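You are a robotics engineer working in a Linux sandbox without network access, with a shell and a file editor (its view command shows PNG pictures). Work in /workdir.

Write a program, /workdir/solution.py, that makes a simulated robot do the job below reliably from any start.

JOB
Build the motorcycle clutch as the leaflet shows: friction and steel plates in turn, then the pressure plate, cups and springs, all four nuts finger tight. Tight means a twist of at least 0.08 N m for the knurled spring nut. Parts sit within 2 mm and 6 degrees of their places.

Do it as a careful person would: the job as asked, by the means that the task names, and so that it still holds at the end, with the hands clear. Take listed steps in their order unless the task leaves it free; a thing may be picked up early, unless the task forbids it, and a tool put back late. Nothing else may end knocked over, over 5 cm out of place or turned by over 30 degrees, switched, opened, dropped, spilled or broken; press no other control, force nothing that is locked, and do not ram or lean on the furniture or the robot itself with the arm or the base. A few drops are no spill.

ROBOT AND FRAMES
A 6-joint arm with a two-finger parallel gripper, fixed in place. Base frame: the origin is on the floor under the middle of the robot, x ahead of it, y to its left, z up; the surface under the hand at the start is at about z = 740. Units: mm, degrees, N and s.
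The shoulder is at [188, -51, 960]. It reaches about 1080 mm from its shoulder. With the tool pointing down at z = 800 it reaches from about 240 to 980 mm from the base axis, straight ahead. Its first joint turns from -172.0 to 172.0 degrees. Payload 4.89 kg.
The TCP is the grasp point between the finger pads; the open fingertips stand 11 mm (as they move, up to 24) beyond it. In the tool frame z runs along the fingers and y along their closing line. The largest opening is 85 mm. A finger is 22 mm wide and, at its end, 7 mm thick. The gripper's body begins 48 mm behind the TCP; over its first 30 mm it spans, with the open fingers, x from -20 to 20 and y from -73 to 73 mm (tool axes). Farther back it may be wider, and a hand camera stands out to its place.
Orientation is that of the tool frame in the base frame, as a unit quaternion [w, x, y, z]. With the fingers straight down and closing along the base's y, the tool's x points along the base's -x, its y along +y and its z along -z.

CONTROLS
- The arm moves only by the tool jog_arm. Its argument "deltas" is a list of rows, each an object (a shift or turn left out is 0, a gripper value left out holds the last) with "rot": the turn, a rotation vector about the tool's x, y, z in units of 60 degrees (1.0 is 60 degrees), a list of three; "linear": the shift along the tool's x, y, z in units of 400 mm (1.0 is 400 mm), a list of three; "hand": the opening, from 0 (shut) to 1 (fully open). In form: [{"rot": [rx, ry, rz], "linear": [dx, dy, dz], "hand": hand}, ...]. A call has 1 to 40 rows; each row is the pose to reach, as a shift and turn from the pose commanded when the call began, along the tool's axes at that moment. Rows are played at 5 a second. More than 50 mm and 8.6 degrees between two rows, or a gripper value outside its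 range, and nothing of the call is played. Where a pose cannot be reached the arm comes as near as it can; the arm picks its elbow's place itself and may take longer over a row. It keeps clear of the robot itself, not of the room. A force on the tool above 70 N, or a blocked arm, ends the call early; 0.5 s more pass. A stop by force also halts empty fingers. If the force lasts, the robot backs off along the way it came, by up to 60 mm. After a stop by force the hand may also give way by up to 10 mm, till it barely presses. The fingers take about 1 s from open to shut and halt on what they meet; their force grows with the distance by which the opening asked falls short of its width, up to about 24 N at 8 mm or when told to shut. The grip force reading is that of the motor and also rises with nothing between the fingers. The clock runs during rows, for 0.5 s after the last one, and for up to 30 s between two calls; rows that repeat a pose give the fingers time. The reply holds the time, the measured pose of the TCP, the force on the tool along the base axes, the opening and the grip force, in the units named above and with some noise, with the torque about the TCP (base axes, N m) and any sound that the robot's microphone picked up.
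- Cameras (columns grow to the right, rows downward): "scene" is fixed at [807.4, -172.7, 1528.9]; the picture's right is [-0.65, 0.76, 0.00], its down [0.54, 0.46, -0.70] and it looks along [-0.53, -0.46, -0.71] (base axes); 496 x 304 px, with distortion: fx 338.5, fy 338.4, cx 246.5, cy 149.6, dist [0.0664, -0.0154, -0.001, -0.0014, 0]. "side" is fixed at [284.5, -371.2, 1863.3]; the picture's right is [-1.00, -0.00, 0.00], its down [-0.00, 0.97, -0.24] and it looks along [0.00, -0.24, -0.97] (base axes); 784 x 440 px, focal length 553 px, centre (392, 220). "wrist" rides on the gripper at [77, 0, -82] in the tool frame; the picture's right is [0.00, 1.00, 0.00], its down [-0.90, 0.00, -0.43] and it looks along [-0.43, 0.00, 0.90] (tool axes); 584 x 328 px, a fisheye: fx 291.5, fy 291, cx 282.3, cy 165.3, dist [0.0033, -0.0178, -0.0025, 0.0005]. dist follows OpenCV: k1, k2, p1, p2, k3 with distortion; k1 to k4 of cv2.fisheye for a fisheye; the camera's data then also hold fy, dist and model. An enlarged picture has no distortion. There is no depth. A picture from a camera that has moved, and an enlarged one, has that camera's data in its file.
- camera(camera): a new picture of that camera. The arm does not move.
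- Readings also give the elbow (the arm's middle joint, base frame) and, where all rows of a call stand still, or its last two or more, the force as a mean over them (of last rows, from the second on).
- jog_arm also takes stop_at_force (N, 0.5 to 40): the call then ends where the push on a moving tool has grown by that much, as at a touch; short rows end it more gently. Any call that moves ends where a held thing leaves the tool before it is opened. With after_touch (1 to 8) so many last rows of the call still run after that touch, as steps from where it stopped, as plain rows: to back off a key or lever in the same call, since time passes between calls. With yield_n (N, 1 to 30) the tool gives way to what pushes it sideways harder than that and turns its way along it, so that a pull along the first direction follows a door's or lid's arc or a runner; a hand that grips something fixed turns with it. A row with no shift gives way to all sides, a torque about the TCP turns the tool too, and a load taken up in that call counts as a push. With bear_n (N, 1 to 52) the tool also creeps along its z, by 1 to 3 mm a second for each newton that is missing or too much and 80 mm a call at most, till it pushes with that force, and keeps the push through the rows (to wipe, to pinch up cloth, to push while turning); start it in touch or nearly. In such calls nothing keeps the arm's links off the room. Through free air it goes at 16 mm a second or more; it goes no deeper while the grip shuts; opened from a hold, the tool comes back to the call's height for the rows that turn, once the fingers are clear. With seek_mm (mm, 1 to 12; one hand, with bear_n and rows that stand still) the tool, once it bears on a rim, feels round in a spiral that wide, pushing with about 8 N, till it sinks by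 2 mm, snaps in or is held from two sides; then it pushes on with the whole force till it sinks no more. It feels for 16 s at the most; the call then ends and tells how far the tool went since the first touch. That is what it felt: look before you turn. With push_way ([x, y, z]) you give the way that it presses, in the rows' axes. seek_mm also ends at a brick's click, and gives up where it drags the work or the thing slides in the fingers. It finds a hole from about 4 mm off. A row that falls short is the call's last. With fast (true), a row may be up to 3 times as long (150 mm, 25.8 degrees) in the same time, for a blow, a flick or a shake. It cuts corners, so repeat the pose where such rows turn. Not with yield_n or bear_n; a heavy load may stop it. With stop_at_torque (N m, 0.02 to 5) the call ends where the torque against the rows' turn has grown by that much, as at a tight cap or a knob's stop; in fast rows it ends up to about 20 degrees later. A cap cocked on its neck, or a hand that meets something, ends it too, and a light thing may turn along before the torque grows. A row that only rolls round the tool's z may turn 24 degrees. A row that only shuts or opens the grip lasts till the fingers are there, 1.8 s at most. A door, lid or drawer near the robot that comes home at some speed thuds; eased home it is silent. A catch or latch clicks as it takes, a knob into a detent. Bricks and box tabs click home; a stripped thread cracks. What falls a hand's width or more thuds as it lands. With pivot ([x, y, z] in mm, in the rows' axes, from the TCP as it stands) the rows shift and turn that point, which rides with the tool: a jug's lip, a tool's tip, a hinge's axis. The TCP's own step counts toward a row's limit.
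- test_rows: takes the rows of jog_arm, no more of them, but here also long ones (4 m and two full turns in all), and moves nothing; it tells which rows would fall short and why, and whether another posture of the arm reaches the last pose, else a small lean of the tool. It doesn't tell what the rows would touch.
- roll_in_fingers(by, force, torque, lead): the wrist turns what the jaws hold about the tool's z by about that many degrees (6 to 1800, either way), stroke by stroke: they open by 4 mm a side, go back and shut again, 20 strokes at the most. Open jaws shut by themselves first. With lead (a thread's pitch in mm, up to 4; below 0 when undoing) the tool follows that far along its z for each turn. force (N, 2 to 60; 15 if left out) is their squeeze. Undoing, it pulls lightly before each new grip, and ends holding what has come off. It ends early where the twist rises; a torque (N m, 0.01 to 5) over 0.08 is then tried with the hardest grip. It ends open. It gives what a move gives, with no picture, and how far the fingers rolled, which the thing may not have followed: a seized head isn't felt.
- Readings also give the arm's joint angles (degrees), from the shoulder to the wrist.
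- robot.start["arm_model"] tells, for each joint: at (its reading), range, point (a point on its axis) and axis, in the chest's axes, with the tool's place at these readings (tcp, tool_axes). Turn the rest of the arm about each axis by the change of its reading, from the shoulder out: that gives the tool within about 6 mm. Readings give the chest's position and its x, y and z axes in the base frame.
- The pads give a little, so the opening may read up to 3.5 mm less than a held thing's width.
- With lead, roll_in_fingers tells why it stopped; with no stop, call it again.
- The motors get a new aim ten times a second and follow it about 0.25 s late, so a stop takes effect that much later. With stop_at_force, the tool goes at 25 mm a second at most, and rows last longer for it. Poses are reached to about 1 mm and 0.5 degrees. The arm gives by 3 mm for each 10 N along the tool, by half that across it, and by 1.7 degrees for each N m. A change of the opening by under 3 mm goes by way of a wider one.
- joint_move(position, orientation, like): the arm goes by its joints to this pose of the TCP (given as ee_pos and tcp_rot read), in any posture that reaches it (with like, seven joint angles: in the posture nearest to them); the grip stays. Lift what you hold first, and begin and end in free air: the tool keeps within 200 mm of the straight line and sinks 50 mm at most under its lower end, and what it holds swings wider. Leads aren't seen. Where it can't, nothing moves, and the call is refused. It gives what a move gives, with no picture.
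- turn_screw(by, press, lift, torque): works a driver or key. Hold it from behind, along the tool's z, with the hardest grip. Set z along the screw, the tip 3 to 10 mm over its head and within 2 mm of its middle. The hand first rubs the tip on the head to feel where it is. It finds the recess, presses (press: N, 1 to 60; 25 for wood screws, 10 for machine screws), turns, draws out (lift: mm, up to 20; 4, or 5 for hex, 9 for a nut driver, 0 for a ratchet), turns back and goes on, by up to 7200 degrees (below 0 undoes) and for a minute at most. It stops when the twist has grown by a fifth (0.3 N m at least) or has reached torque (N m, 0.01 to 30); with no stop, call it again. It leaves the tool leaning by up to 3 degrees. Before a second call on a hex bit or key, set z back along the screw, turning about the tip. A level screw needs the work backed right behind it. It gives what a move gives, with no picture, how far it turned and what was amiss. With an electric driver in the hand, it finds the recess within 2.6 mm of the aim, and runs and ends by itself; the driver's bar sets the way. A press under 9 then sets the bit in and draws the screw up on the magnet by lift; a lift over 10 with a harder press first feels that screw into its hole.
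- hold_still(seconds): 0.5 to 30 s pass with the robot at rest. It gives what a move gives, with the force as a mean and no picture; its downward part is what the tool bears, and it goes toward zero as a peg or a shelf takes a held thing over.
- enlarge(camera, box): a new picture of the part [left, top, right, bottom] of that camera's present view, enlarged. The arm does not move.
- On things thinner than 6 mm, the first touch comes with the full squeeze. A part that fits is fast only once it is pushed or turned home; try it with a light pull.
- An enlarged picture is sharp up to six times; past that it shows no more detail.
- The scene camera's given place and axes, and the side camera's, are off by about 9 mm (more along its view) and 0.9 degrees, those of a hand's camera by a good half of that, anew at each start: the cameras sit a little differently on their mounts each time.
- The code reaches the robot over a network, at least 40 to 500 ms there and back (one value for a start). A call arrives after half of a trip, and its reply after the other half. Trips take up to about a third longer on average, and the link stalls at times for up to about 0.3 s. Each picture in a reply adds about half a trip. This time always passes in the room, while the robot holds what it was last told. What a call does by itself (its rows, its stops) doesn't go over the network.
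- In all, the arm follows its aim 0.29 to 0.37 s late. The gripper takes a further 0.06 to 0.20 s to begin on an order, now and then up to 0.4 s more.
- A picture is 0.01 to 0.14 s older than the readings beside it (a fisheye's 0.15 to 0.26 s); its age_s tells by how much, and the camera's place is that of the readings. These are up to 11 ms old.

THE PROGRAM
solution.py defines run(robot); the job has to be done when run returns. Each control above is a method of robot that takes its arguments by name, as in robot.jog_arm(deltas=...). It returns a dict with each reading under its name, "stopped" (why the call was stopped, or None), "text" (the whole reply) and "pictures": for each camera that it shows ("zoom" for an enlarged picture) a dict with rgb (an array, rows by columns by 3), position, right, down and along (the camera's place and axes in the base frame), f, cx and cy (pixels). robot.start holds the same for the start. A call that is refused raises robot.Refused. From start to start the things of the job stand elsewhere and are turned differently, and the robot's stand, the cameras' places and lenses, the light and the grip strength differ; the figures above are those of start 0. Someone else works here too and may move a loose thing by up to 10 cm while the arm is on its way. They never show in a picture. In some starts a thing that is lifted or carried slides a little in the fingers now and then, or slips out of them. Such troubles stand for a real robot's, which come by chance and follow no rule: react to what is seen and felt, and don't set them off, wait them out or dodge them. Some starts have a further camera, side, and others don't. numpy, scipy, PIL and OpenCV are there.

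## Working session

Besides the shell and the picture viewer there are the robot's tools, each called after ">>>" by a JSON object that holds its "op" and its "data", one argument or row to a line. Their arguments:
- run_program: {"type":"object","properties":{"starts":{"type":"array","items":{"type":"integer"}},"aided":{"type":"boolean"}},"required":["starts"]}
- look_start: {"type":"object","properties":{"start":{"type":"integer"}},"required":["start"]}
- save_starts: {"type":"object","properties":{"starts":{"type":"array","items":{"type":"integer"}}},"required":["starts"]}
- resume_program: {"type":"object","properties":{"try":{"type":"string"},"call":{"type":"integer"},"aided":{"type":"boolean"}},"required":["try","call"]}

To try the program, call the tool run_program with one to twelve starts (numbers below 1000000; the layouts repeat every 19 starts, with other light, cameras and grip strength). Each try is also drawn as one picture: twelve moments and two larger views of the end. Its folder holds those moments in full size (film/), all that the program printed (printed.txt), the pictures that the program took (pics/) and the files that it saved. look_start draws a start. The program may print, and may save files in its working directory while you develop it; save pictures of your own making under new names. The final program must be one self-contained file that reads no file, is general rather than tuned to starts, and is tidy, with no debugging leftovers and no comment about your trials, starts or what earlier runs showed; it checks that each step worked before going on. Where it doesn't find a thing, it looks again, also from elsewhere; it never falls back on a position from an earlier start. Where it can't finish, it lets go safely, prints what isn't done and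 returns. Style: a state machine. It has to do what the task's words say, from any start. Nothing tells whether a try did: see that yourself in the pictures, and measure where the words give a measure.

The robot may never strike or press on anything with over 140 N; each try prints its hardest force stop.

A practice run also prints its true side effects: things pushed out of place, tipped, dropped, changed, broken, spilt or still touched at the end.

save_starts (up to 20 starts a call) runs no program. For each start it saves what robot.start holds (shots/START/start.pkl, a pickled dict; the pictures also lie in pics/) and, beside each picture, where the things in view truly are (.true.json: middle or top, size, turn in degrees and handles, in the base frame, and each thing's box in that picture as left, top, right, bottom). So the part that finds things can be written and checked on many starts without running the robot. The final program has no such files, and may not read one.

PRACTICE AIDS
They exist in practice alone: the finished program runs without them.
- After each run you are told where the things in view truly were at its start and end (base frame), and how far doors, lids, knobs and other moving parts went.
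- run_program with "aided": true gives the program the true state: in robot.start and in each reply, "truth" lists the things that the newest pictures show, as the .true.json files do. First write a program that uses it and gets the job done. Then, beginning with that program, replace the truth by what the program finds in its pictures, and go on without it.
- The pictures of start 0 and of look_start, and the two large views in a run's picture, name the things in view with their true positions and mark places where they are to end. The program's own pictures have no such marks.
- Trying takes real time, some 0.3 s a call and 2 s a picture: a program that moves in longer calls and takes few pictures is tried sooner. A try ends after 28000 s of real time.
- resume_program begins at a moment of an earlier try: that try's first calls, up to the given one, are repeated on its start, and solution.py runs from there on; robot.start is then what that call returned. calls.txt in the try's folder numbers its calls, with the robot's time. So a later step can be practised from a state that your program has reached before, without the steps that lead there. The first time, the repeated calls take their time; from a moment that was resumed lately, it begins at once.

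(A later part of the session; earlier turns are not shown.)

```bash
cd /workdir; cat src/30_vision.py; cat dev/lib.py dev/rec.py dev/inj2.py dev/mk.sh dev/t33.py
```

```text
# ---------------------------------------------------------------- pictures

def camera_frame(picture):
    axes = np.stack([picture['right'], picture['down'], picture['along']], 1).astype(float)
    u, _, v = np.linalg.svd(axes)
    return pose(np.asarray(picture['position'], float), u @ v)


def lens_project(picture, points):
    """Pixels of points given in the camera's own frame."""
    x, y, z = points[..., 0], points[..., 1], points[..., 2]
    k = picture.get('dist')
    if picture.get('model') == 'fisheye':
        radius = np.maximum(np.hypot(x, y), 1e-9)
        angle = np.arctan2(radius, z)
        scale = angle * np.polyval([k[3], k[2], k[1], k[0], 1.0], angle ** 2) / radius
    else:
        scale = 1 / np.maximum(z, 1e-3)
        if k is not None:
            square = np.minimum((x * x + y * y) * scale ** 2, 1.5)
            scale = scale * (1 + k[0] * square + k[1] * square ** 2)
    return np.stack([picture['cx'] + picture['f'] * x * scale,
                     picture['cy'] + picture.get('fy', picture['f']) * y * scale], -1)


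def sample(image, pixels, border=cv2.BORDER_REPLICATE):
    pixels = np.asarray(pixels, np.float32)
    grid = pixels if pixels.ndim == 3 else pixels[None]
    values = cv2.remap(image, grid[..., 0], grid[..., 1], cv2.INTER_LINEAR, borderMode=border)
    return values if pixels.ndim == 3 else values[0]


class View:
    """A picture with its camera's pose; for the hand camera also with the tool's pose."""

    def __init__(self, picture, mount_error=None, tool=None, opening=0.0, tint=1.0):
        self.picture = picture
        self.given = camera_frame(picture)
        self.camera = self.given if mount_error is None else self.given @ mount_error
        self.tool = tool
        self.opening = opening
        balanced = np.minimum(np.asarray(picture['rgb']) / tint, 255 / np.max(tint))
        self.rgb = cv2.GaussianBlur(balanced.astype(np.float32), (0, 0), 0.7)
        self.free = self._outside_hand()
        self._fields = {}

    def _outside_hand(self):
        free = np.zeros(self.rgb.shape[:2], np.uint8)
        free[2:-2, 2:-2] = 1
        if self.tool is not None:
            for (half, inner, outer, near, far), side in itertools.product(
                    finger_boxes(self.opening), (-1, 1)):
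                corners = itertools.product((-half, half + 1), (side * (inner - 0.5), side * (outer + 1)),
                                            (near, far + 0.5))
                pixels = np.clip(self.project(apply(self.tool, list(corners))), -2e4, 2e4)
                cv2.fillConvexPoly(free, cv2.convexHull(pixels.astype(np.int32)), 0)
        return free

    @property
    def origin(self):
        return self.camera[:3, 3]

    def from_tool(self):
        """The same view with the tool frame in place of the base frame."""
        view = copy.copy(self)
        view.camera, view.tool = inverse(self.tool) @ self.camera, np.eye(4)
        return view

    def edge_field(self, blur):
        """Per pixel, the way an edge runs there (as a doubled angle), scaled by its clarity."""
        level = int(round(2 * np.log2(max(blur, 0.5))))
        if not self._fields:
            light = cv2.GaussianBlur(np.log(self.rgb + 20), (0, 0), 0.8)
            gx, gy = cv2.Sobel(light, -1, 1, 0) / 8, cv2.Sobel(light, -1, 0, 1) / 8
            size = (gx * gx + gy * gy).mean(2) + 0.02 ** 2
            self._fields[None] = (np.dstack([(gx * gx - gy * gy).mean(2), (2 * gx * gy).mean(2)])
                                  * (self.free / size)[..., None])
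        if level not in self._fields:
            self._fields[level] = cv2.GaussianBlur(self._fields[None], (0, 0), 2 ** (level / 2))
        return self._fields[level]

    def project(self, points):
        return lens_project(self.picture, (np.asarray(points, float) - self.origin) @ self.camera[:3, :3])

    def pixels_per_mm(self, point):
        return self.picture['f'] / max((point - self.origin) @ self.camera[:3, 2], 1.0)

    def sees(self, points):
        return sample(self.free, self.project(points), cv2.BORDER_CONSTANT) > 0

    def hues(self, points):
        return hues(sample(self.rgb, self.project(points)))


class Chart:
    """A view redrawn as seen from straight above a plane."""

    def __init__(self, view, frame, half, step):
        self.frame, self.step = frame, step
        self.count = int(half / step)
        ticks = np.arange(-self.count, self.count + 1) * step
        self.x, self.y = np.meshgrid(ticks, ticks)
        pixels = view.project(apply(frame, np.stack([self.x, self.y, 0 * self.x], -1)))
        shrink = step * view.pixels_per_mm(frame[:3, 3])
        source = cv2.GaussianBlur(view.rgb, (0, 0), 0.4 * shrink) if shrink > 1.5 else view.rgb
        self.rgb = sample(source, pixels)
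        self.seen = sample(view.free, pixels, cv2.BORDER_CONSTANT) > 0

    def grid(self, half):
        ticks = np.arange(-int(half / self.step), int(half / self.step) + 1) * self.step
        return np.meshgrid(ticks, ticks)


def correlate(image, kernel):
    return cv2.filter2D(image.astype(np.float32), -1, kernel.astype(np.float32),
                        borderType=cv2.BORDER_CONSTANT)


def peaks(score, floor, spacing):
    """(score, row, column) of the local maxima, best first."""
    size = 2 * int(spacing) + 1
    rows, columns = np.nonzero((score >= cv2.dilate(score, np.ones((size, size)))) & (score > floor))
    return sorted(zip(score[rows, columns].tolist(), rows, columns), reverse=True)


def shares(rgb):
    """Each channel's share of the brightness."""
    return np.moveaxis((rgb + 4) / (rgb.sum(-1, keepdims=True) + 12), -1, 0)


def hues(rgb):
    """How much redder than green and how much greener than blue, and how light."""
    red, green, blue = np.moveaxis(rgb + 4, -1, 0)
    return np.log(red / green), np.log(green / blue), green


def soft(value, low, high):
    return np.clip((value - low) / (high - low), 0, 1)


# ---------------------------------------------------------------- edge models and their fitting

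def arc(radius, z, start=0.0, end=360.0, count=48):
    """Edge samples, each a point and its tangent."""
    angle = np.radians(start + (end - start) * (np.arange(count) + 0.5) / count)
    c, s, way = np.cos(angle), np.sin(angle), np.sign(end - start)
    return np.stack([radius * c, radius * s, 0 * c + z, -s * way, c * way, 0 * c], 1)


def line(start, end, count):
    start, way = np.array(start, float), np.subtract(end, start)
    points = start + np.outer((np.arange(count) + 0.5) / count, way)
    return np.hstack([points, np.tile(way / np.linalg.norm(way), (count, 1))])


def moved(frame, edges):
    return np.hstack([apply(frame, edges[:, :3]), edges[:, 3:] @ frame[:3, :3].T])


def around(edges, count, start=0.0):
    edges = np.vstack(edges)
    return np.vstack([moved(pose(rotation=rot_z(start + 360 * k / count)), edges) for k in range(count)])


def edge_pixels(view, edges):
    """Where the edge samples lie in the picture, and their normals there."""
    pixels = view.project(edges[:, :3])
    way = view.project(edges[:, :3] + 0.1 * edges[:, 3:]) - pixels
    way /= np.maximum(np.linalg.norm(way, axis=1, keepdims=True), 1e-9)
    return pixels, np.stack([-way[:, 1], way[:, 0]], 1)


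def find_edges(view, edges, reach):
    """Seeks each edge along its normal: the pixels found, the normals, and which were found."""
    pixels, normals = edge_pixels(view, edges)
    steps = np.arange(-np.ceil(reach) - 1.5, np.ceil(reach) + 1.51, 0.5)
    across = pixels[:, None] + normals[:, None] * steps[None, :, None]
    along = (normals[:, ::-1] * [1, -1])[:, None]
    profile = sum(sample(view.rgb, across + along * offset) for offset in (-1.5, 0, 1.5)) / 3
    change, steps = profile[:, 2:] - profile[:, :-2], steps[1:-1]
    strength = np.linalg.norm(change, axis=2)
    middle = strength[:, 1:-1]
    crest = (middle >= strength[:, :-2]) & (middle >= strength[:, 2:])
    best = np.argmax(crest * np.sqrt(middle) * np.exp(-0.5 * (steps[1:-1] / reach) ** 2), 1) + 1
    rows = np.arange(len(best))
    before, top, after = (strength[rows, best + k] for k in (-1, 0, 1))
    offset = steps[best] + 0.25 * (before - after) / np.minimum(before - 2 * top + after, -1e-6)
    found = crest[rows, best - 1] & (top > 3.0 + 0.01 * profile.mean((1, 2)))
    return pixels + normals * np.where(found, offset, 0)[:, None], normals, found


def doubled(normals):
    return np.stack([normals[:, 0] ** 2 - normals[:, 1] ** 2, 2 * normals[:, 0] * normals[:, 1]], 1)


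def facing_edges(view, model, frame):
    return model.edges(apply(inverse(frame), view.origin))


def stepped_pixels(view, points, frame, steps):
    """Where points that ride on `frame` show after each of these small steps."""
    pixels = view.project(points)
    ways = [unit + 0 * points for unit in np.eye(3)]
    ways += [np.cross(np.radians(unit), points - frame[:3, 3]) for unit in np.eye(3)]
    return pixels + np.tensordot(steps, np.stack([view.project(points + way) - pixels for way in ways]), 1)


def edge_support(view, model, frame, steps, scatter):
    """How well the picture bears out the model, for each small step from `frame`; they scatter by so many mm."""
    blur = np.clip(0.25 * scatter * view.pixels_per_mm(frame[:3, 3]), 0.7, 4.0)
    edges = moved(frame, facing_edges(view, model, frame))
    edges = edges[::1 + len(edges) // 300]
    values = sample(view.edge_field(blur), stepped_pixels(view, edges[:, :3], frame, steps), cv2.BORDER_CONSTANT)
    support = values.reshape(len(steps), -1) @ doubled(edge_pixels(view, edges)[1]).ravel() / len(edges)
    if hasattr(model, 'halo'):
        halo = apply(frame, model.halo(apply(inverse(frame), view.origin)))
        support -= model.has_colour(*hues(sample(view.rgb, stepped_pixels(view, halo, frame, steps)))).mean(1)
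    return support


def sweep(view, model, frame, offsets, blur=1.0):
    """The same for shifts of any length."""
    edges = moved(frame, facing_edges(view, model, frame))
    edges = edges[::1 + len(edges) // 120]
    values = sample(view.edge_field(blur), view.project(edges[None, :, :3] + offsets[:, None]),
                    cv2.BORDER_CONSTANT)
    return values.reshape(len(offsets), -1) @ doubled(edge_pixels(view, edges)[1]).ravel() / len(edges)


def narrow(support, start, sigma, rounds, draws):
    """Seeks the best supported pose within about `sigma` (mm, degrees) of `start` by narrowing random draws."""
    random = np.random.default_rng(0)
    sigma = np.asarray(sigma, float)
    mean, spread = np.zeros(6), np.diag(sigma ** 2)
    for k in range(rounds):
        steps = random.multivariate_normal(np.zeros(6), spread, draws * (4 if k == 0 else 1))
        score = support(nudged(start, mean), steps, np.sqrt(spread[0, 0] + spread[1, 1]))
        score -= 0.002 * (((mean + steps) / sigma) ** 2).sum(1)
        best = steps[np.argsort(-score)[:min(24, draws // 4)]]
        weight = np.linspace(1, 0.1, len(best)) ** 2
        mean = mean + np.average(best, 0, weight)
        spread = 0.9 * np.cov(best.T, aweights=weight) + 0.1 * spread
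    return nudged(start, mean)


def search_pose(view, model, start, sigma):
    return narrow(lambda *trial: edge_support(view, model, *trial), start, sigma, 8, 400)


class EdgeMatch:
    """A model's visible edges, each paired with the nearest edge of a picture."""

    def __init__(self, view, model, frame, reach):
        edges = facing_edges(view, model, frame)
        seen = view.sees(apply(frame, edges[:, :3]))
        self.view, self.edges, self.in_view = view, edges[seen], seen.mean()
        self.scale = view.pixels_per_mm(frame[:3, 3])
        self.window = max(1.5, reach * max(self.scale, 2.0))
        if len(self.edges) < 12:
            self.edges = edges
        self.target, self.normals, found = find_edges(view, moved(frame, self.edges), self.window)
        self.found = found & (seen.sum() >= 12)

    def misfit(self, frame):
        return ((self.view.project(apply(frame, self.edges[:, :3])) - self.target) * self.normals).sum(1)

    def agreement(self, frame):
        return float(np.mean(self.found & (abs(self.misfit(frame)) < max(0.9, 0.3 * self.scale))))


def fit_pose(views, model, start, sigma):
    """Fits a model's pose to the views, `sigma` (mm, degrees) holding it to `start`.

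    Returns the pose and the share of the visible edges that agree with it in the last view.
    """
    frame = search_pose(views[-1], model, start, sigma)
    step = step_between(start, frame)
    prior = 1 / np.square(sigma)
    for reach in (0.9, 0.6, 0.5):
        matches = [EdgeMatch(view, model, frame, reach) for view in views]
        for _ in range(3):
            curve, pull = np.diag(prior), prior * step
            trials = [nudged(start, step + 0.01 * unit) for unit in np.eye(6)]
            for match in matches:
                error = match.misfit(frame)
                slope = np.stack([match.misfit(trial) - error for trial in trials]) / 0.01
                weight = match.found / (1 + (error / (0.6 * match.window)) ** 2) ** 2 / max(match.scale, 2.0)
                curve, pull = curve + (slope * weight) @ slope.T, pull + (slope * weight) @ error
            step = step - np.linalg.solve(curve, pull)
            frame = nudged(start, step)
    return frame, matches[-1].agreement(frame)
import glob,sys,json,pickle
sys.path.insert(0,'/workdir/dev')
for f in sorted(glob.glob('/workdir/src/[0-9]*.py')): exec(compile(open(f).read(),f,'exec'))
from mont import mont
np.set_printoptions(precision=2,suppress=True,linewidth=220)
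def truth(i):
    T={}
    for c in ['scene','wrist','side']:
        for v in json.load(open(f'/workdir/shots/{i}/pics/000_{c}.true.json')).values():
            if isinstance(v,list):
                for x in v: T[(x['name'],tuple(x['centre']))]=x
    return list(T.values())
def true_basket(i):
    f=[x for x in truth(i) if x['name']=='friction plate'][0]; return np.array(f['centre'])+rot_z(f['yaw']+180)@[-190,-163,-15]
def load(p): return pickle.load(open(p,'rb'))
def qpose(p,q): return pose(p,Rotation.from_quat([q[1],q[2],q[3],q[0]]).as_matrix())
def draw(view,edges,img=None,col=(0,255,255),k=1):
    if img is None: img=cv2.resize(np.ascontiguousarray(view.picture['rgb'][:,:,::-1]),None,fx=k,fy=k,interpolation=cv2.INTER_CUBIC)
    for p in view.project(edges[:,:3]):
        if np.all(np.isfinite(p)) and abs(p).max()<5000: cv2.circle(img,tuple(int(round(x*16)) for x in (p+0.5)*k-0.5),12,col,-1,cv2.LINE_AA,4)
    return img
def tile(imgs,out,cols,scale=1.0):
    h=max(i.shape[0] for i in imgs); w=max(i.shape[1] for i in imgs); rows=(len(imgs)+cols-1)//cols
    M=np.zeros((rows*h,cols*w,3),np.uint8)
    for n,i in enumerate(imgs): M[n//cols*h:n//cols*h+i.shape[0],n%cols*w:n%cols*w+i.shape[1]]=i if i.ndim==3 else i[...,None]
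    cv2.imwrite(out,cv2.resize(M,None,fx=scale,fy=scale,interpolation=cv2.INTER_AREA))
def label(img,t,y=14):
    cv2.putText(img,str(t),(3,y),cv2.FONT_HERSHEY_SIMPLEX,0.5,(0,0,0),3); cv2.putText(img,str(t),(3,y),cv2.FONT_HERSHEY_SIMPLEX,0.5,(0,255,255),1); return img
def desc(f): return '(%.1f %.1f %.1f y%.1f t%.1f)'%(*f[:3,3],yaw_of(f),tilt_of(f))
def views_of(run,most=400):
    out=[]
    with open(glob.glob(f'/workdir/runs/{run}*/views.pkl')[0] if not run.startswith('/') else run+'/views.pkl','rb') as f:
        while len(out)<most:
            try: out.append(pickle.load(f))
            except EOFError: break
    return out
def mkview(d,error=None,tint=None):
    p=dict(d['picture']); p['rgb']=cv2.imdecode(p['rgb'],1)
    return View(p,d['error'] if error is None else error,d['tool'],d['opening'],d.get('tint',1.0) if tint is None else tint)
def bgr(v): return np.ascontiguousarray(v.picture['rgb'][:,:,::-1])
def states_of(run):
    out=[]
    with open(glob.glob(f'/workdir/runs/{run}*/states.pkl')[0],'rb') as f:
        while True:
            try: out.append(pickle.load(f))
            except EOFError: return out
def trace_of(run):
    import re
    T={}
    for l in open(glob.glob(f'/workdir/runs/{run}*/trace.txt')[0]):
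        m=re.search(r'ee_pos=(\[.*?\])',l)
        if m: T[int(l.split()[0])]=np.array(eval(m.group(1)))
    return T
KK={k.name:k for k in (FRICTION,STEEL,PRESSURE,CUP,SPRING,NUT)}


# ---- development recorder (not part of the final program)
import pickle as _pickle, time as _time, os as _os
_LOG = []; _TAG = ['']; _TRUTH = [None]; _CALLS = [0]; _JOB = [None]
def desc(f): return '(%.1f %.1f %.1f y%.1f t%.1f)' % (*f[:3, 3], yaw_of(f), tilt_of(f))
np.set_printoptions(precision=2, suppress=True, linewidth=220)
_picture = Arm.picture
def _rec_picture(self, point, radius):
    v = _picture(self, point, radius)
    p = dict(v.picture); p['rgb'] = cv2.imencode('.png', np.asarray(p['rgb']))[1]
    J = _JOB[0]
    with open('views.pkl', 'ab') as f:
        _pickle.dump(dict(picture=p, error=self.mount_error, tool=v.tool, opening=v.opening, point=np.array(point), radius=radius, tint=self.tint,
                          tag=_TAG[0], t=self.reply['time_s'], n=len(_LOG), truth=_TRUTH[0], state=_freeze(J)), f)
    v.n = len(_LOG); _LOG.append(1)
    return v
Arm.picture = _rec_picture
def _fp(p): return None if p is None else dict({k: v for k, v in vars(p).items() if k not in ('kind', 'view', 'last_seen')}, kind=p.kind.name)
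def _freeze(J):
    B = J.bench
    if B is None: return None
    plain = lambda o: {k: v for k, v in vars(o).items() if isinstance(v, (int, float, np.ndarray, type(None), np.floating, np.integer)) and k not in ('shell', 'corners')}
    return dict(bench=plain(B), loose=[_fp(p) for p in B.loose], seated=[_fp(p) for p in B.seated], rails=B.rails, vacated=B.vacated[:],
                job=plain(J), part=_fp(J.part), grip=None if J.grip is None else dict(vars(J.grip)))
def _tp(d):
    if d is None: return None
    K = {k.name: k for k in (FRICTION, STEEL, PRESSURE, CUP, SPRING, NUT)}
    p = Part(K[d['kind']], d['frame']); vars(p).update({k: v for k, v in d.items() if k != 'kind'}); return p
def _thaw(J, S):
    J.bench = Bench(S['bench']['frame']); vars(J.bench).update(S['bench'])
    J.bench.loose = [_tp(d) for d in S['loose']]; J.bench.seated = [_tp(d) for d in S['seated']]; J.bench.rails = S['rails']; J.bench.vacated = S['vacated']
    vars(J).update(S['job']); J.part = _tp(S['part']); J.surveyed = True
    if J.part is not None: J.part = next((p for p in J.bench.loose if np.allclose(p.frame, J.part.frame)), J.part)
    if S['grip']: J.grip = Grip.__new__(Grip); vars(J.grip).update(S['grip'])
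class _Cap(BaseException): pass
_CAP = 1300; _WALL = 6000; _T0 = _time.time()
class _Counted:
    def __init__(self, robot): self.robot = robot; self.start = robot.start; self.Refused = robot.Refused
    def __getattr__(self, name):
        f = getattr(self.robot, name)
        def call(**k):
            _CALLS[0] += 1
            if _CALLS[0] > _CAP or _time.time() - _T0 > _WALL: raise _Cap()
            r = f(**k)
            if r.get('truth') is not None: _TRUTH[0] = r['truth']
            with open('trace.txt', 'a') as t:
                t.write('%d %s %s %s\n' % (_CALLS[0], _TAG[0], name, ' '.join('%s=%s' % (q, r.get(q)) for q in ('time_s', 'ee_pos', 'contact_force', 'ft_torque', 'grip_width', 'stopped') if r.get(q) is not None)))
            return r
        return call
_fit = fit_pose
def fit_pose(views, model, start, sigma):
    f, a = _fit(views, model, start, sigma)
    import sys
    who = sys._getframe(1).f_code.co_name
    if who not in ('confirm', 'seen_in', 'calibrate'):
        print('    fit', who, 'v%s' % getattr(views[-1], 'n', '?'), 'd', f[:3, 3] - start[:3, 3], turn_vector(f[:3, :3] @ start[:3, :3].T).round(1), 'a%.2f' % a)
    return f, a
def _wrap_state(name):
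    f = getattr(Job, name)
    def state(self):
        _TAG[1:] = [_TAG[0]]; _TAG[0] = name; A = self.arm; B = self.bench
        with open('states.pkl', 'ab') as o:
            _pickle.dump(dict(call=_CALLS[0], name=name, S=_freeze(self), lens={k: (np.zeros(np.shape(v), np.uint8) if k == 'rgb' else v) for k, v in A.lens.items()} if name == 'find_basket' or not _os.path.exists('lens.ok') else None,
                              arm=dict(aim=A.aim, opening=A.opening, mounts=A.mounts, mount_error=A.mount_error, tint=A.tint)), o)
        open('lens.ok', 'w').close()
        info = ''
        if name == 'inspect': info = '#%d %s %s' % (len(B.seated), self.part.kind.name, desc(inverse(B.frame) @ self.part.frame))
        if name == 'examine': info = '%s %s' % (self.part.kind.name, apply(inverse(B.frame), self.part.middle).round())
        if name == 'set_aside': info = 'lean %.0f to %s' % (180 - tilt_of(self.release), desc(inverse(B.frame) @ self.place))
        if name == 'pick': info = 'lean %.0f sq %d open %.1f low %d' % (180 - tilt_of(self.part.frame @ self.grip.tool), self.grip.square, self.grip.opening, self.grip.low)
        if name == 'choose' and _TAG[1] == 'survey': info = ' '.join('%s%s' % (p.kind.name[:3], apply(inverse(B.frame), p.middle)[:2].round().astype(int).tolist()) for p in B.loose)
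        if name not in ('choose', 'plan') or info: print('[c%d t%.0f] %s %s' % (_CALLS[0], A.reply['time_s'], name, info))
        if _STOP and _STOP(self, name): return None
        return f(self)
    state.__name__ = name
    setattr(Job, name, state)
_STOP = None; _RESUME = None
for _n in [n for n in vars(Job) if n in ('find_basket calibrate survey search choose inspect examine plan pick carry set_aside insert tighten check recover retreat review give_up rub_home grip_nut_again').split()]: _wrap_state(_n)
def run(robot):
    robot = _Counted(robot)
    if _RESUME:
        folder, call, first = _RESUME
        with open('/workdir/runs/%s/states.pkl' % folder, 'rb') as o:
            all_ = []
            while True:
                try: all_.append(_pickle.load(o))
                except EOFError: break
        d = [d for d in all_ if d['call'] == call and (first is None or d['name'] == first)][0]
        robot.start = dict(robot.start, pictures={'wrist': all_[0]['lens']})
        J = Job(robot); _thaw(J, d['S']); vars(J.arm).update(d['arm']); _CALLS[0] = call
        J.find_basket = getattr(J, d['name'])
    else:
        J = Job(robot)
    _JOB[0] = J
    try: J.run()
    except _Cap: print('CAPPED')
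    print('END t%.0f seated %d cpu %.0f wall %.0f' % (J.arm.reply['time_s'], len(J.bench.seated) if J.bench else -1, _time.process_time(), _time.time() - _T0))

_SUMMARY = []
_print = print
_log = open('log.txt', 'w')
def print(*a):
    t = ' '.join(str(x) for x in a)
    _log.write(t + '\n'); _log.flush()
    if t[:1] not in '[ {': _print('c%d' % _CALLS[0], t[:150])
# forced drops: the fingers open at a random row of the carry
_CAP = 2200; _WALL = 5400
_rng = np.random.default_rng()
_P = {Plate: 0.0, PressurePlate: 0.0, Round: 0.6}
_dropped_at = {}
_play = Job.play
def _drop_play(self, frames, opening=None):
    n = len(self.bench.seated) if self.bench else -1
    frames = list(frames)
    if _TAG[0] == 'carry' and self.held is not None and n not in _dropped_at and len(frames) > 3 and span(frames[0][:3, 3], frames[-1][:3, 3]) > 15:
        p = [v for k, v in _P.items() if isinstance(self.part.kind, k)][0]
        _dropped_at[n] = _rng.random() < p
        if _dropped_at[n]:
            k = int(_rng.integers(0, len(frames) - 1)); A = self.arm; back = inverse(A.aim); rows = []
            for i, f in enumerate(frames[:min(k + 3, 40)]):
                s = back @ f
                rows.append({'linear': (s[:3, 3] / 400).tolist(), 'rot': (turn_vector(s[:3, :3]) / 60).tolist(), 'hand': 0 if i < k else (self.grip.width + 4) / 85})
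            A._call(A.robot.jog_arm, deltas=rows); A.aim = A.tool
            A.set_fingers(self.grip.width + 4); A.set_fingers(0)
            print('DROP #%d %s at %s' % (n, self.part.kind.name, desc(inverse(self.bench.frame) @ frames[min(k + 1, len(frames) - 1)] @ self.held)))
            raise Trouble('slipped (forced)')
    return _play(self, frames, opening)
Job.play = _drop_play
#!/bin/bash
# usage: mk.sh ['extra python']
cd /workdir; cat src/[0-9]*.py dev/rec.py > solution.py; echo "$1" >> solution.py; python3 -c "import ast;ast.parse(open('solution.py').read())"
from lib import *
D=views_of('021_start1',1000); ims=[]
for d in D:
    S=d['state']
    if S and S['part'] and S['part']['kind']=='nut' and d['tag'] in ('pick','examine'): print(d['n'],d['tag'],round(d['t']),end='; ')
for d in D:
    S=d['state']
    if S and S['part'] and S['part']['kind']=='nut' and (d['tag']=='pick' or d['tag']=='examine' and (1598<d['t']<1612 or 2343<d['t']<2358)):
        v=mkview(d); im=bgr(v); c=v.project(S['part']['frame'][:3,3]+6*UP); s=v.pixels_per_mm(S['part']['frame'][:3,3])*(15 if d['tag']=='pick' else 22)
        im=cv2.getRectSubPix(im,(int(2*s),int(2*s)),tuple(map(float,c))); ims.append(label(cv2.resize(im,(300,300),interpolation=cv2.INTER_CUBIC),'%d %s t%d'%(d['n'],d['tag'],d['t'])))
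tile(ims,'/workdir/v/a.png',6)
```

```bash
cd /workdir; cat src/55_finding.py; sed -n 1,90p src/20_robot_model.py; sed -n 1,110p src/10_geometry.py
```

```text
# ---------------------------------------------------------------- finding parts

class Part:
    """A part's kind and pose, with the view that it was last seen in."""

    def __init__(self, kind, frame, view=None, score=0.0):
        self.kind, self.frame, self.view, self.score = kind, frame, view, score
        self.failures, self.last_seen, self.doubtful = 0, view, False

    @property
    def middle(self):
        return apply(self.frame, [0, 0, self.kind.height / 2])

    @property
    def shell(self):
        return apply(self.frame, self.kind.shell)

    def underside(self):
        """The height of its lowest point."""
        return self.shell[:, 2].min() - self.kind.shell[:, 2].min()


class Outline:
    """A model whose edges are the same from everywhere."""

    def __init__(self, *edges):
        self.outline = np.vstack(edges)

    def edges(self, eye):
        return self.outline


RING = Outline(arc(63.2, 0.0, count=36), arc(50.8, 0.0, count=30))
DISC = Outline(arc(62.85, 0.0, count=48))
RAIL_Z, MAT_Z = 12.8, 3.5


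def candidates(view, model, stance, reach, blur, floor):
    """(support, pose) wherever the model's edges show, within `reach` on the level of `stance`."""
    step = 1.5 * blur / view.pixels_per_mm(stance[:3, 3])
    ticks = np.arange(-reach, reach, step)
    x, y = np.meshgrid(ticks, ticks)
    offsets = np.stack([x, y, 0 * x], -1)
    worth = view.sees(offsets + stance[:3, 3])
    if isinstance(model, Round):
        size = int(2 * model.radius * view.pixels_per_mm(stance[:3, 3])) | 1
        busy = cv2.blur(np.linalg.norm(view.edge_field(0.5), axis=2), (size, size))
        worth &= sample(busy, view.project(offsets + apply(stance, [0, 0, model.height / 2]))) > 0.12
    tiles = np.floor(x / 70) * 100 + np.floor(y / 70)
    score = np.zeros(x.shape, np.float32)
    for tile in np.unique(tiles[worth]):
        chosen = worth & (tiles == tile)
        middle = offsets[chosen].mean(0)
        score[chosen] = sweep(view, model, shifted(stance, middle), offsets[chosen] - middle, blur)
    return [(support, shifted(stance, offsets[row, column]))
            for support, row, column in peaks(score, floor, 10 / step)]


def best_turn(view, model, frame, angles):
    turned = [frame @ pose(rotation=rot_z(angle)) for angle in angles]
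    return max(turned, key=lambda trial: sweep(view, model, trial, np.zeros((1, 3)), 1.5)[0])


def locate_basket(view, guess):
    """The basket's pose near a rough guess, or None. Its square foot tells the studs' quarter."""
    foot = around([line((BASE_HALF, side * 45, BASE_Z), (BASE_HALF, side * 72, BASE_Z), 16) for side in (-1, 1)], 4)
    seen = []
    for yaw in range(0, 90, 3):
        stance = pose(guess[:3, 3], rot_z(yaw))
        seen += candidates(view, Outline(facing_edges(view, BASKET, stance), foot), stance, 90, 2.0, 0.1)
    if seen:
        basket, agreement = fit_pose([view], BASKET, max(seen, key=lambda entry: entry[0])[1], [4, 4, 8, 0.8, 0.8, 2])
        return basket if agreement > 0.55 else None


def confirm(view, kind, frame, sigma):
    """The part, if its fitted edges and its colour bear it out."""
    if kind.colour(view, frame) < 0.25:
        return None
    frame, agreement = fit_pose([view], kind, frame, sigma)
    colour = kind.colour(view, frame)
    support = sweep(view, kind, frame, np.zeros((1, 3)))[0]
    score = support * agreement * colour
    return Part(kind, frame, view, score) if agreement > 0.45 and colour > 0.4 and score > 0.15 else None


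def same_place(a, b):
    return isinstance(a.kind, Round) == isinstance(b.kind, Round) and span(a.middle, b.middle) < 13


def distinct(parts):
    """The best of the parts that claim the same place."""
    kept = []
    for part in sorted(filter(None, parts), key=lambda part: -part.score):
        if not any(same_place(part, other) for other in kept):
            kept.append(part)
    return kept


def is_wood(redness, yellowness, light):
    return (redness + yellowness > 0.2) & (redness < 0.25)


def is_mat(redness, yellowness, light):
    return (redness < -0.04) & (abs(yellowness) < 0.1)


def find_plates(view, spot, reach, allowed, heights=(5.0, 15.0)):
    """Friction, steel and pressure plates that lie about level within `reach` of a spot on the bench."""
    found = []
    for model, kinds, lift, floor in ((RING, (FRICTION, STEEL), 0.0, 0.13), (DISC, (PRESSURE,), 4.0, 0.13)):
        seen = sorted((entry for height in heights
                       for entry in candidates(view, model, pose(spot + (height + lift) * UP), reach, 2.0, floor)),
                      key=lambda entry: -entry[0])
        for (_, frame), kind in itertools.product(seen[:24], kinds):
            frame = shifted(frame, -kind.outline[0, 2] * UP)
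            if (allowed(frame[:3, 3]) and kind.colour(view, frame) > 0.3
                    and not any(part and span(part.middle, frame[:3, 3]) < 16 for part in found)):
                frame = best_turn(view, kind, frame, np.arange(0, kind.period, 2.5))
                found.append(confirm(view, kind, frame, [2.5, 2.5, 6, 4, 4, 1.5]))
    return distinct(found)


def find_small(view, spot, reach, allowed):
    """Cups, springs and nuts that stand upright within `reach` of a spot."""
    found = []
    for kind in (CUP, SPRING, NUT):
        for _, frame in candidates(view, kind, pose(spot), reach, 1.2, 0.22):
            if allowed(frame[:3, 3]):
                if is_mat(*view.hues(apply(frame, arc(kind.radius + 5, 0)[:, :3]))).mean() > 0.5:
                    way = view.origin - frame[:3, 3]
                    frame = shifted(frame, way * MAT_Z / way[2])
                found.append(confirm(view, kind, frame, [1, 1, 0.4, 0.3, 0.3, 0.1]))
    return distinct(found)


def find_fallen_plates(view, spot, reach, allowed, kind):
    """Plates of one kind at any height and slant that a fall may leave them in."""
    tilts = [np.zeros(3)] + [tilt * heading(yaw) for tilt, count in ((17, 8), (32, 12))
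                             for yaw in np.arange(count) * 360 / count]
    stances = [pose(spot + height * UP, turn(tilt)) for tilt in tilts for height in (12, 28, 44, 58, 72)
               if height > 55 * np.sin(np.radians(np.linalg.norm(tilt)))]
    model, sigma = DISC if kind is PRESSURE else RING, [3, 3, 7, 7, 7, 2]
    seen = [entry for stance in stances for entry in candidates(view, model, stance, reach, 2.5, 0.13)]
    found = []
    for _, frame in sorted(seen, key=lambda entry: -entry[0])[:150]:
        if len(found) < 25 and allowed(frame[:3, 3]) and kind.colour(view, frame) > 0.3:
            frame = search_pose(view, model, frame, sigma) @ pose(-kind.outline[0, 2] * UP)
            found.append(confirm(view, kind, best_turn(view, kind, frame, np.arange(0, kind.period, 2.5)), sigma))
    return distinct(found)


def find_caught(view, kind, seat, rim):
    """A plate that hangs in the basket between its seat and the rim, or a nut that stands on its stud."""
    if kind is NUT:
        return confirm(view, kind, shifted(seat, -2 * UP), kind.seat_sigma)
    if not isinstance(kind, Plate):
        return None
    starts = [shifted(seat, (rim - seat[2, 3]) * UP)]
    for share, yaw in itertools.product((0.2, 0.45), range(0, 360, 45)):
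        rise = share * (rim - seat[2, 3])
        starts.append(nudged(seat, np.r_[rise * UP, np.degrees(rise / 60) * heading(yaw)]))
    found = distinct(confirm(view, kind, start, [1, 1, 3, 3, 3, 2]) for start in starts)
    return found[0] if found else None


def colour_votes(views, middle, half, step, test):
    """A chart of how many more views show a colour there than do not; and the chart's grid."""
    charts = [Chart(view, middle, half, step) for view in views]
    return sum(chart.seen * np.where(test(*hues(chart.rgb)), 1.0, -1.0) for chart in charts), charts[0]


def ridges(views, grid, half_width):
    """Per column of a grid of points on a mat: how clearly it runs along a light ridge."""
    total = count = 0
    for view in views:
        pixels = view.project(grid)
        rgb = sample(view.rgb, pixels)
        light, seen = np.log(rgb.mean(2) + 10), is_mat(*hues(rgb)) * sample(view.free, pixels, cv2.BORDER_CONSTANT)
        ridge = light - np.maximum(np.roll(light, half_width, 1), np.roll(light, -half_width, 1))
        total, count = total + (np.clip(ridge, -0.05, 0.05) * seen).sum(0), count + seen.sum(0)
    return cv2.GaussianBlur((total / (count + 20))[None].astype(np.float32), (0, 0), half_width / 4)


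def find_rails(views, bench):
    """Points on top of the rails that run from end to end of the mats."""
    votes, chart = colour_votes(views, bench @ pose(MAT_Z * UP), 600, 2.0, is_mat)
    mats = cv2.morphologyEx((votes > 0).astype(np.uint8), cv2.MORPH_OPEN, np.ones((3, 3)))
    mats = cv2.morphologyEx(mats, cv2.MORPH_CLOSE, np.ones((13, 13)))
    points = [np.zeros((0, 3))]
    for left, top, width, height, area in cv2.connectedComponentsWithStats(mats)[2][1:]:
        if area * chart.step ** 2 < 25000:
            continue
        xs, ys = chart.x[0, left:left + width], chart.y[top:top + height, 0]
        x, y = np.meshgrid(np.arange(xs[0] + 12, xs[-1] - 12, 0.5) - xs.mean(), ys[2:-2] - ys.mean())
        grids = [apply(bench @ pose([xs.mean(), ys.mean(), RAIL_Z], rot_z(yaw)), np.stack([x, y, 0 * x], -1))
                 for yaw in np.arange(-5, 5.1, 0.5)]
        grid, ridge = max(((grid, ridges(views, grid, 8)) for grid in grids), key=lambda entry: entry[1].max())
        points += [grid[:, np.clip(column + side, 0, x.shape[1] - 1)]
                   for _, _, column in peaks(ridge, 0.01, 50) for side in (-6, 0, 6)]
    return np.vstack(points)


def find_leaflet(views, bench):
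    """The middle of the leaflet's foot, with y pointing away from it, and its half width."""
    middle, half, step = bench @ pose([0, -170, 0]), 480, 3.0
    votes, chart = colour_votes(views, middle, half, step, is_wood)
    wood = np.sign(votes).astype(np.float32)
    x, y = chart.grid(180)
    best = (0.7, None)
    for yaw in np.arange(-24, 24.1, 1.5):
        c, s, _ = heading(yaw)
        along, ahead = x * c + y * s, y * c - x * s
        bands = [(abs(along) < 150) & (ahead * side > 0) & (ahead * side < 24) for side in (1, -1)]
        score = correlate(wood, bands[0] / bands[0].sum() - bands[1] / bands[1].sum())
        score *= (abs(chart.x) < 250) & (abs(chart.y) < 90)
        at = np.unravel_index(score.argmax(), score.shape)
        if score[at] > best[0]:
            best = (score[at], pose([chart.x[at], chart.y[at], 0], rot_z(yaw)))
    if best[1] is None:
        return None
    ticks = np.arange(-330, 331, step)
    band = apply(best[1], np.stack(np.broadcast_arrays(ticks, -np.arange(6, 30, step)[:, None], 0), -1))
    bare = ticks[sample(wood, band[..., :2] / step + chart.count).mean(0) > 0.7]
    left, right = bare[bare < -100].max(initial=-330), bare[bare > 100].min(initial=330)
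    return middle @ best[1] @ pose([(left + right) / 2, 0, 0]), (right - left) / 2


# ---------------------------------------------------------------- the robot's shape and reach

SHOULDER = np.array([60.0, 0.0, 960.0])
UPPER_ARM, FOREARM, SIDE_OFFSET, WRIST_OFFSET, TOOL_LENGTH = 425.0, 392.0, 134.0, 100.0, 242.0
POST = np.array([-97.0, -168.0])
MAX_OPENING, FINGER_HALF = 85.0, 11.0


def tip_length(opening):
    """How far the fingertips stand beyond the TCP."""
    return 11.0 + np.sqrt(57.5 ** 2 - (opening / 2 - 5.5) ** 2) - 44.1


def finger_boxes(opening):
    """The gripper as boxes (half width, inner y, outer y, near z, far z) of its +y side."""
    y, tip = opening / 2, tip_length(opening)
    return [(11.0, y, y + 7.5, tip - 38, tip),
            (8.0, y, y + 15.0, tip - 38, tip - 6),
            (20.0, max(y - 8, 0.0), y + 24.0, tip - 60, tip - 36),
            (15.0, y, 0.5 * y + 52.0, tip - 85, tip - 43)]


def hand_boxes(opening, squeezed):
    """The same for the whole hand, with the room that the fingers close over, as (low, high)."""
    reach = tip_length(squeezed) - tip_length(opening)
    boxes = [[(-half, min(inner, squeezed / 2), near), (half, outer, far + reach)]
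             for half, inner, outer, near, far in finger_boxes(opening)]
    return np.array(boxes + [[(-38, -73, -80), (38, 73, -48)], [(50, -30, -115), (105, 30, -65)],
                             [(-65, -65, -310), (65, 65, -80)]], float)


def box_corners(boxes):
    """The corners of the boxes and of their mirror images in y."""
    corners = np.array([corner for box in boxes for corner in itertools.product(*box.T)])
    return np.vstack([corners, corners * [1, -1, 1]])


def arm_coordinates(frames):
    """Per pose: first joint, wrist radius, TCP height, two leans and the last joint."""
    frames = np.asarray(frames).reshape(-1, 4, 4)
    x, z = frames[:, :3, 0], frames[:, :3, 2]
    wrist = frames[:, :3, 3] - z * TOOL_LENGTH - SHOULDER
    radius = np.sqrt(np.maximum(wrist[:, 0] ** 2 + wrist[:, 1] ** 2 - SIDE_OFFSET ** 2, 1.0))
    first = np.arctan2(wrist[:, 1], wrist[:, 0]) - np.arctan2(SIDE_OFFSET, radius)
    outward = np.stack([np.cos(first), np.sin(first), 0 * first], 1)
    left = np.cross(UP, outward)
    link = np.cross(z, left)
    link /= np.linalg.norm(link, axis=1, keepdims=True)
    pitch = np.arctan2(link[:, 2], (link * outward).sum(1))
    roll = np.arcsin(np.clip((z * left).sum(1), -1, 1))
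    last = np.arctan2((np.cross(x, link) * z).sum(1), -(link * x).sum(1))
    return np.stack([np.degrees(first), radius, frames[:, 2, 3],
                     np.degrees(pitch), np.degrees(roll), np.degrees(last)], 1)


def frames_from(coordinates):
    """The inverse of arm_coordinates."""
    first, radius, height, pitch, roll, last = np.atleast_2d(coordinates).T
    base = Rotation.from_euler('z', first[:, None], degrees=True).as_matrix()
    hand = Rotation.from_euler('YXZ', np.stack([-pitch, -roll, last], 1), degrees=True).as_matrix()
    frames = np.tile(np.eye(4), (len(first), 1, 1))
    frames[:, :3, :3] = base @ tool_down(0) @ hand
    frames[:, :3, 3] = (SHOULDER + base[:, :, 0] * radius[:, None] + base[:, :, 1] * SIDE_OFFSET
                        + frames[:, :3, 2] * TOOL_LENGTH)
    frames[:, 2, 3] = height
    return frames


def reach_margin(frames):
    """Per pose, roughly in mm: room to the arm's limits, to the post on its stand and under its wrist."""
    frames = np.asarray(frames).reshape(-1, 4, 4)
    first, radius, height, pitch, _, last = arm_coordinates(frames).T
    out = radius - WRIST_OFFSET * np.cos(np.radians(pitch))
    up = (height - frames[:, 2, 2] * TOOL_LENGTH - SHOULDER[2]
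          - WRIST_OFFSET * np.sin(np.radians(pitch)))
    distance = np.hypot(out, up)
    cosine = (UPPER_ARM ** 2 + distance ** 2 - FOREARM ** 2) / (2 * UPPER_ARM * distance)
    elbow = UPPER_ARM * np.cos(np.arctan2(up, out) + np.arccos(np.clip(cosine, -1, 1)))
    share = np.linspace(0, 1, 15)
    along = elbow[:, None] + (out - elbow)[:, None] * share
    post = POST - SHOULDER[:2]
    c, s = np.cos(np.radians(first))[:, None], np.sin(np.radians(first))[:, None]
    gap = np.hypot(post[0] * c + post[1] * s - along, post[1] * c - post[0] * s - 7.0)
    past_post = (gap - 102.0 - 10.0 * np.minimum(1, 8 * share)).min(1)
    return np.min([past_post, UPPER_ARM + FOREARM - 7.0 - distance, out - 160.0, up + 100.0,
                   2 * (168.0 - abs(last)), 5 * (first + 142.0), 5 * (165.0 - first)], 0)
"""Builds the motorcycle clutch: plates, pressure plate, cups, springs and nuts.

The hand camera is calibrated on the clutch basket; every part is then found by fitting its
edges in enlarged pictures, on the bench, in the fingers and again in its place.
Units are mm, degrees, N and N m; poses are 4 x 4 matrices in the base frame.
"""
import copy
import functools
import heapq
import itertools

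import cv2
import numpy as np
from scipy.optimize import least_squares
from scipy.spatial import cKDTree
from scipy.spatial.transform import Rotation

UP = np.array([0.0, 0.0, 1.0])
ROUGH_BENCH_Z = 740.0


class Trouble(Exception):
    """A step did not work; the state machine looks again and has another go."""


# ---------------------------------------------------------------- geometry

def turn(vector):
    return Rotation.from_rotvec(vector, degrees=True).as_matrix()


def turn_vector(matrix):
    return Rotation.from_matrix(matrix).as_rotvec(degrees=True)


def rot_z(angle):
    return turn([0.0, 0.0, angle])


def heading(angle):
    return np.array([np.cos(np.radians(angle)), np.sin(np.radians(angle)), 0.0])


def bearing(vector):
    return float(np.degrees(np.arctan2(vector[1], vector[0])))


def wrap(angle, period=360.0):
    return (angle + period / 2) % period - period / 2


def pose(position=(0.0, 0.0, 0.0), rotation=None):
    frame = np.eye(4)
    frame[:3, 3] = position
    if rotation is not None:
        frame[:3, :3] = rotation
    return frame


def inverse(frame):
    return pose(-frame[:3, :3].T @ frame[:3, 3], frame[:3, :3].T)


def apply(frame, points):
    return np.asarray(points, float) @ frame[:3, :3].T + frame[:3, 3]


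def placed(frames, points):
    """The points as each of several poses carries them."""
    return np.einsum('nij,kj->nki', frames[:, :3, :3], points) + frames[:, None, :3, 3]


def shifted(frame, offset):
    return pose(frame[:3, 3] + offset, frame[:3, :3])


def nudged(frame, step):
    """The pose after a step: a shift and a turn about its own origin, both in base axes."""
    return pose(frame[:3, 3] + step[:3], turn(step[3:]) @ frame[:3, :3])


def step_between(a, b):
    return np.r_[b[:3, 3] - a[:3, 3], turn_vector(b[:3, :3] @ a[:3, :3].T)]


def tilt_of(frame):
    return float(np.degrees(np.arccos(np.clip(frame[2, 2], -1, 1))))


def yaw_of(frame):
    return bearing([frame[0, 0] + frame[1, 1], frame[1, 0] - frame[0, 1]])


def span(a, b):
    """Horizontal distance between two points."""
    return float(np.hypot(a[0] - b[0], a[1] - b[1]))


def between(a, b, share):
    rotation = a[:3, :3] @ turn(turn_vector(a[:3, :3].T @ b[:3, :3]) * share)
    return pose(a[:3, 3] + (b[:3, 3] - a[:3, 3]) * share, rotation)


def tool_down(yaw, lean=0.0):
    """Tool axes with the fingers down, closing across `yaw`, leaning about the closing line."""
    return rot_z(yaw) @ np.diag([-1.0, 1.0, -1.0]) @ turn([0.0, lean, 0.0])
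```

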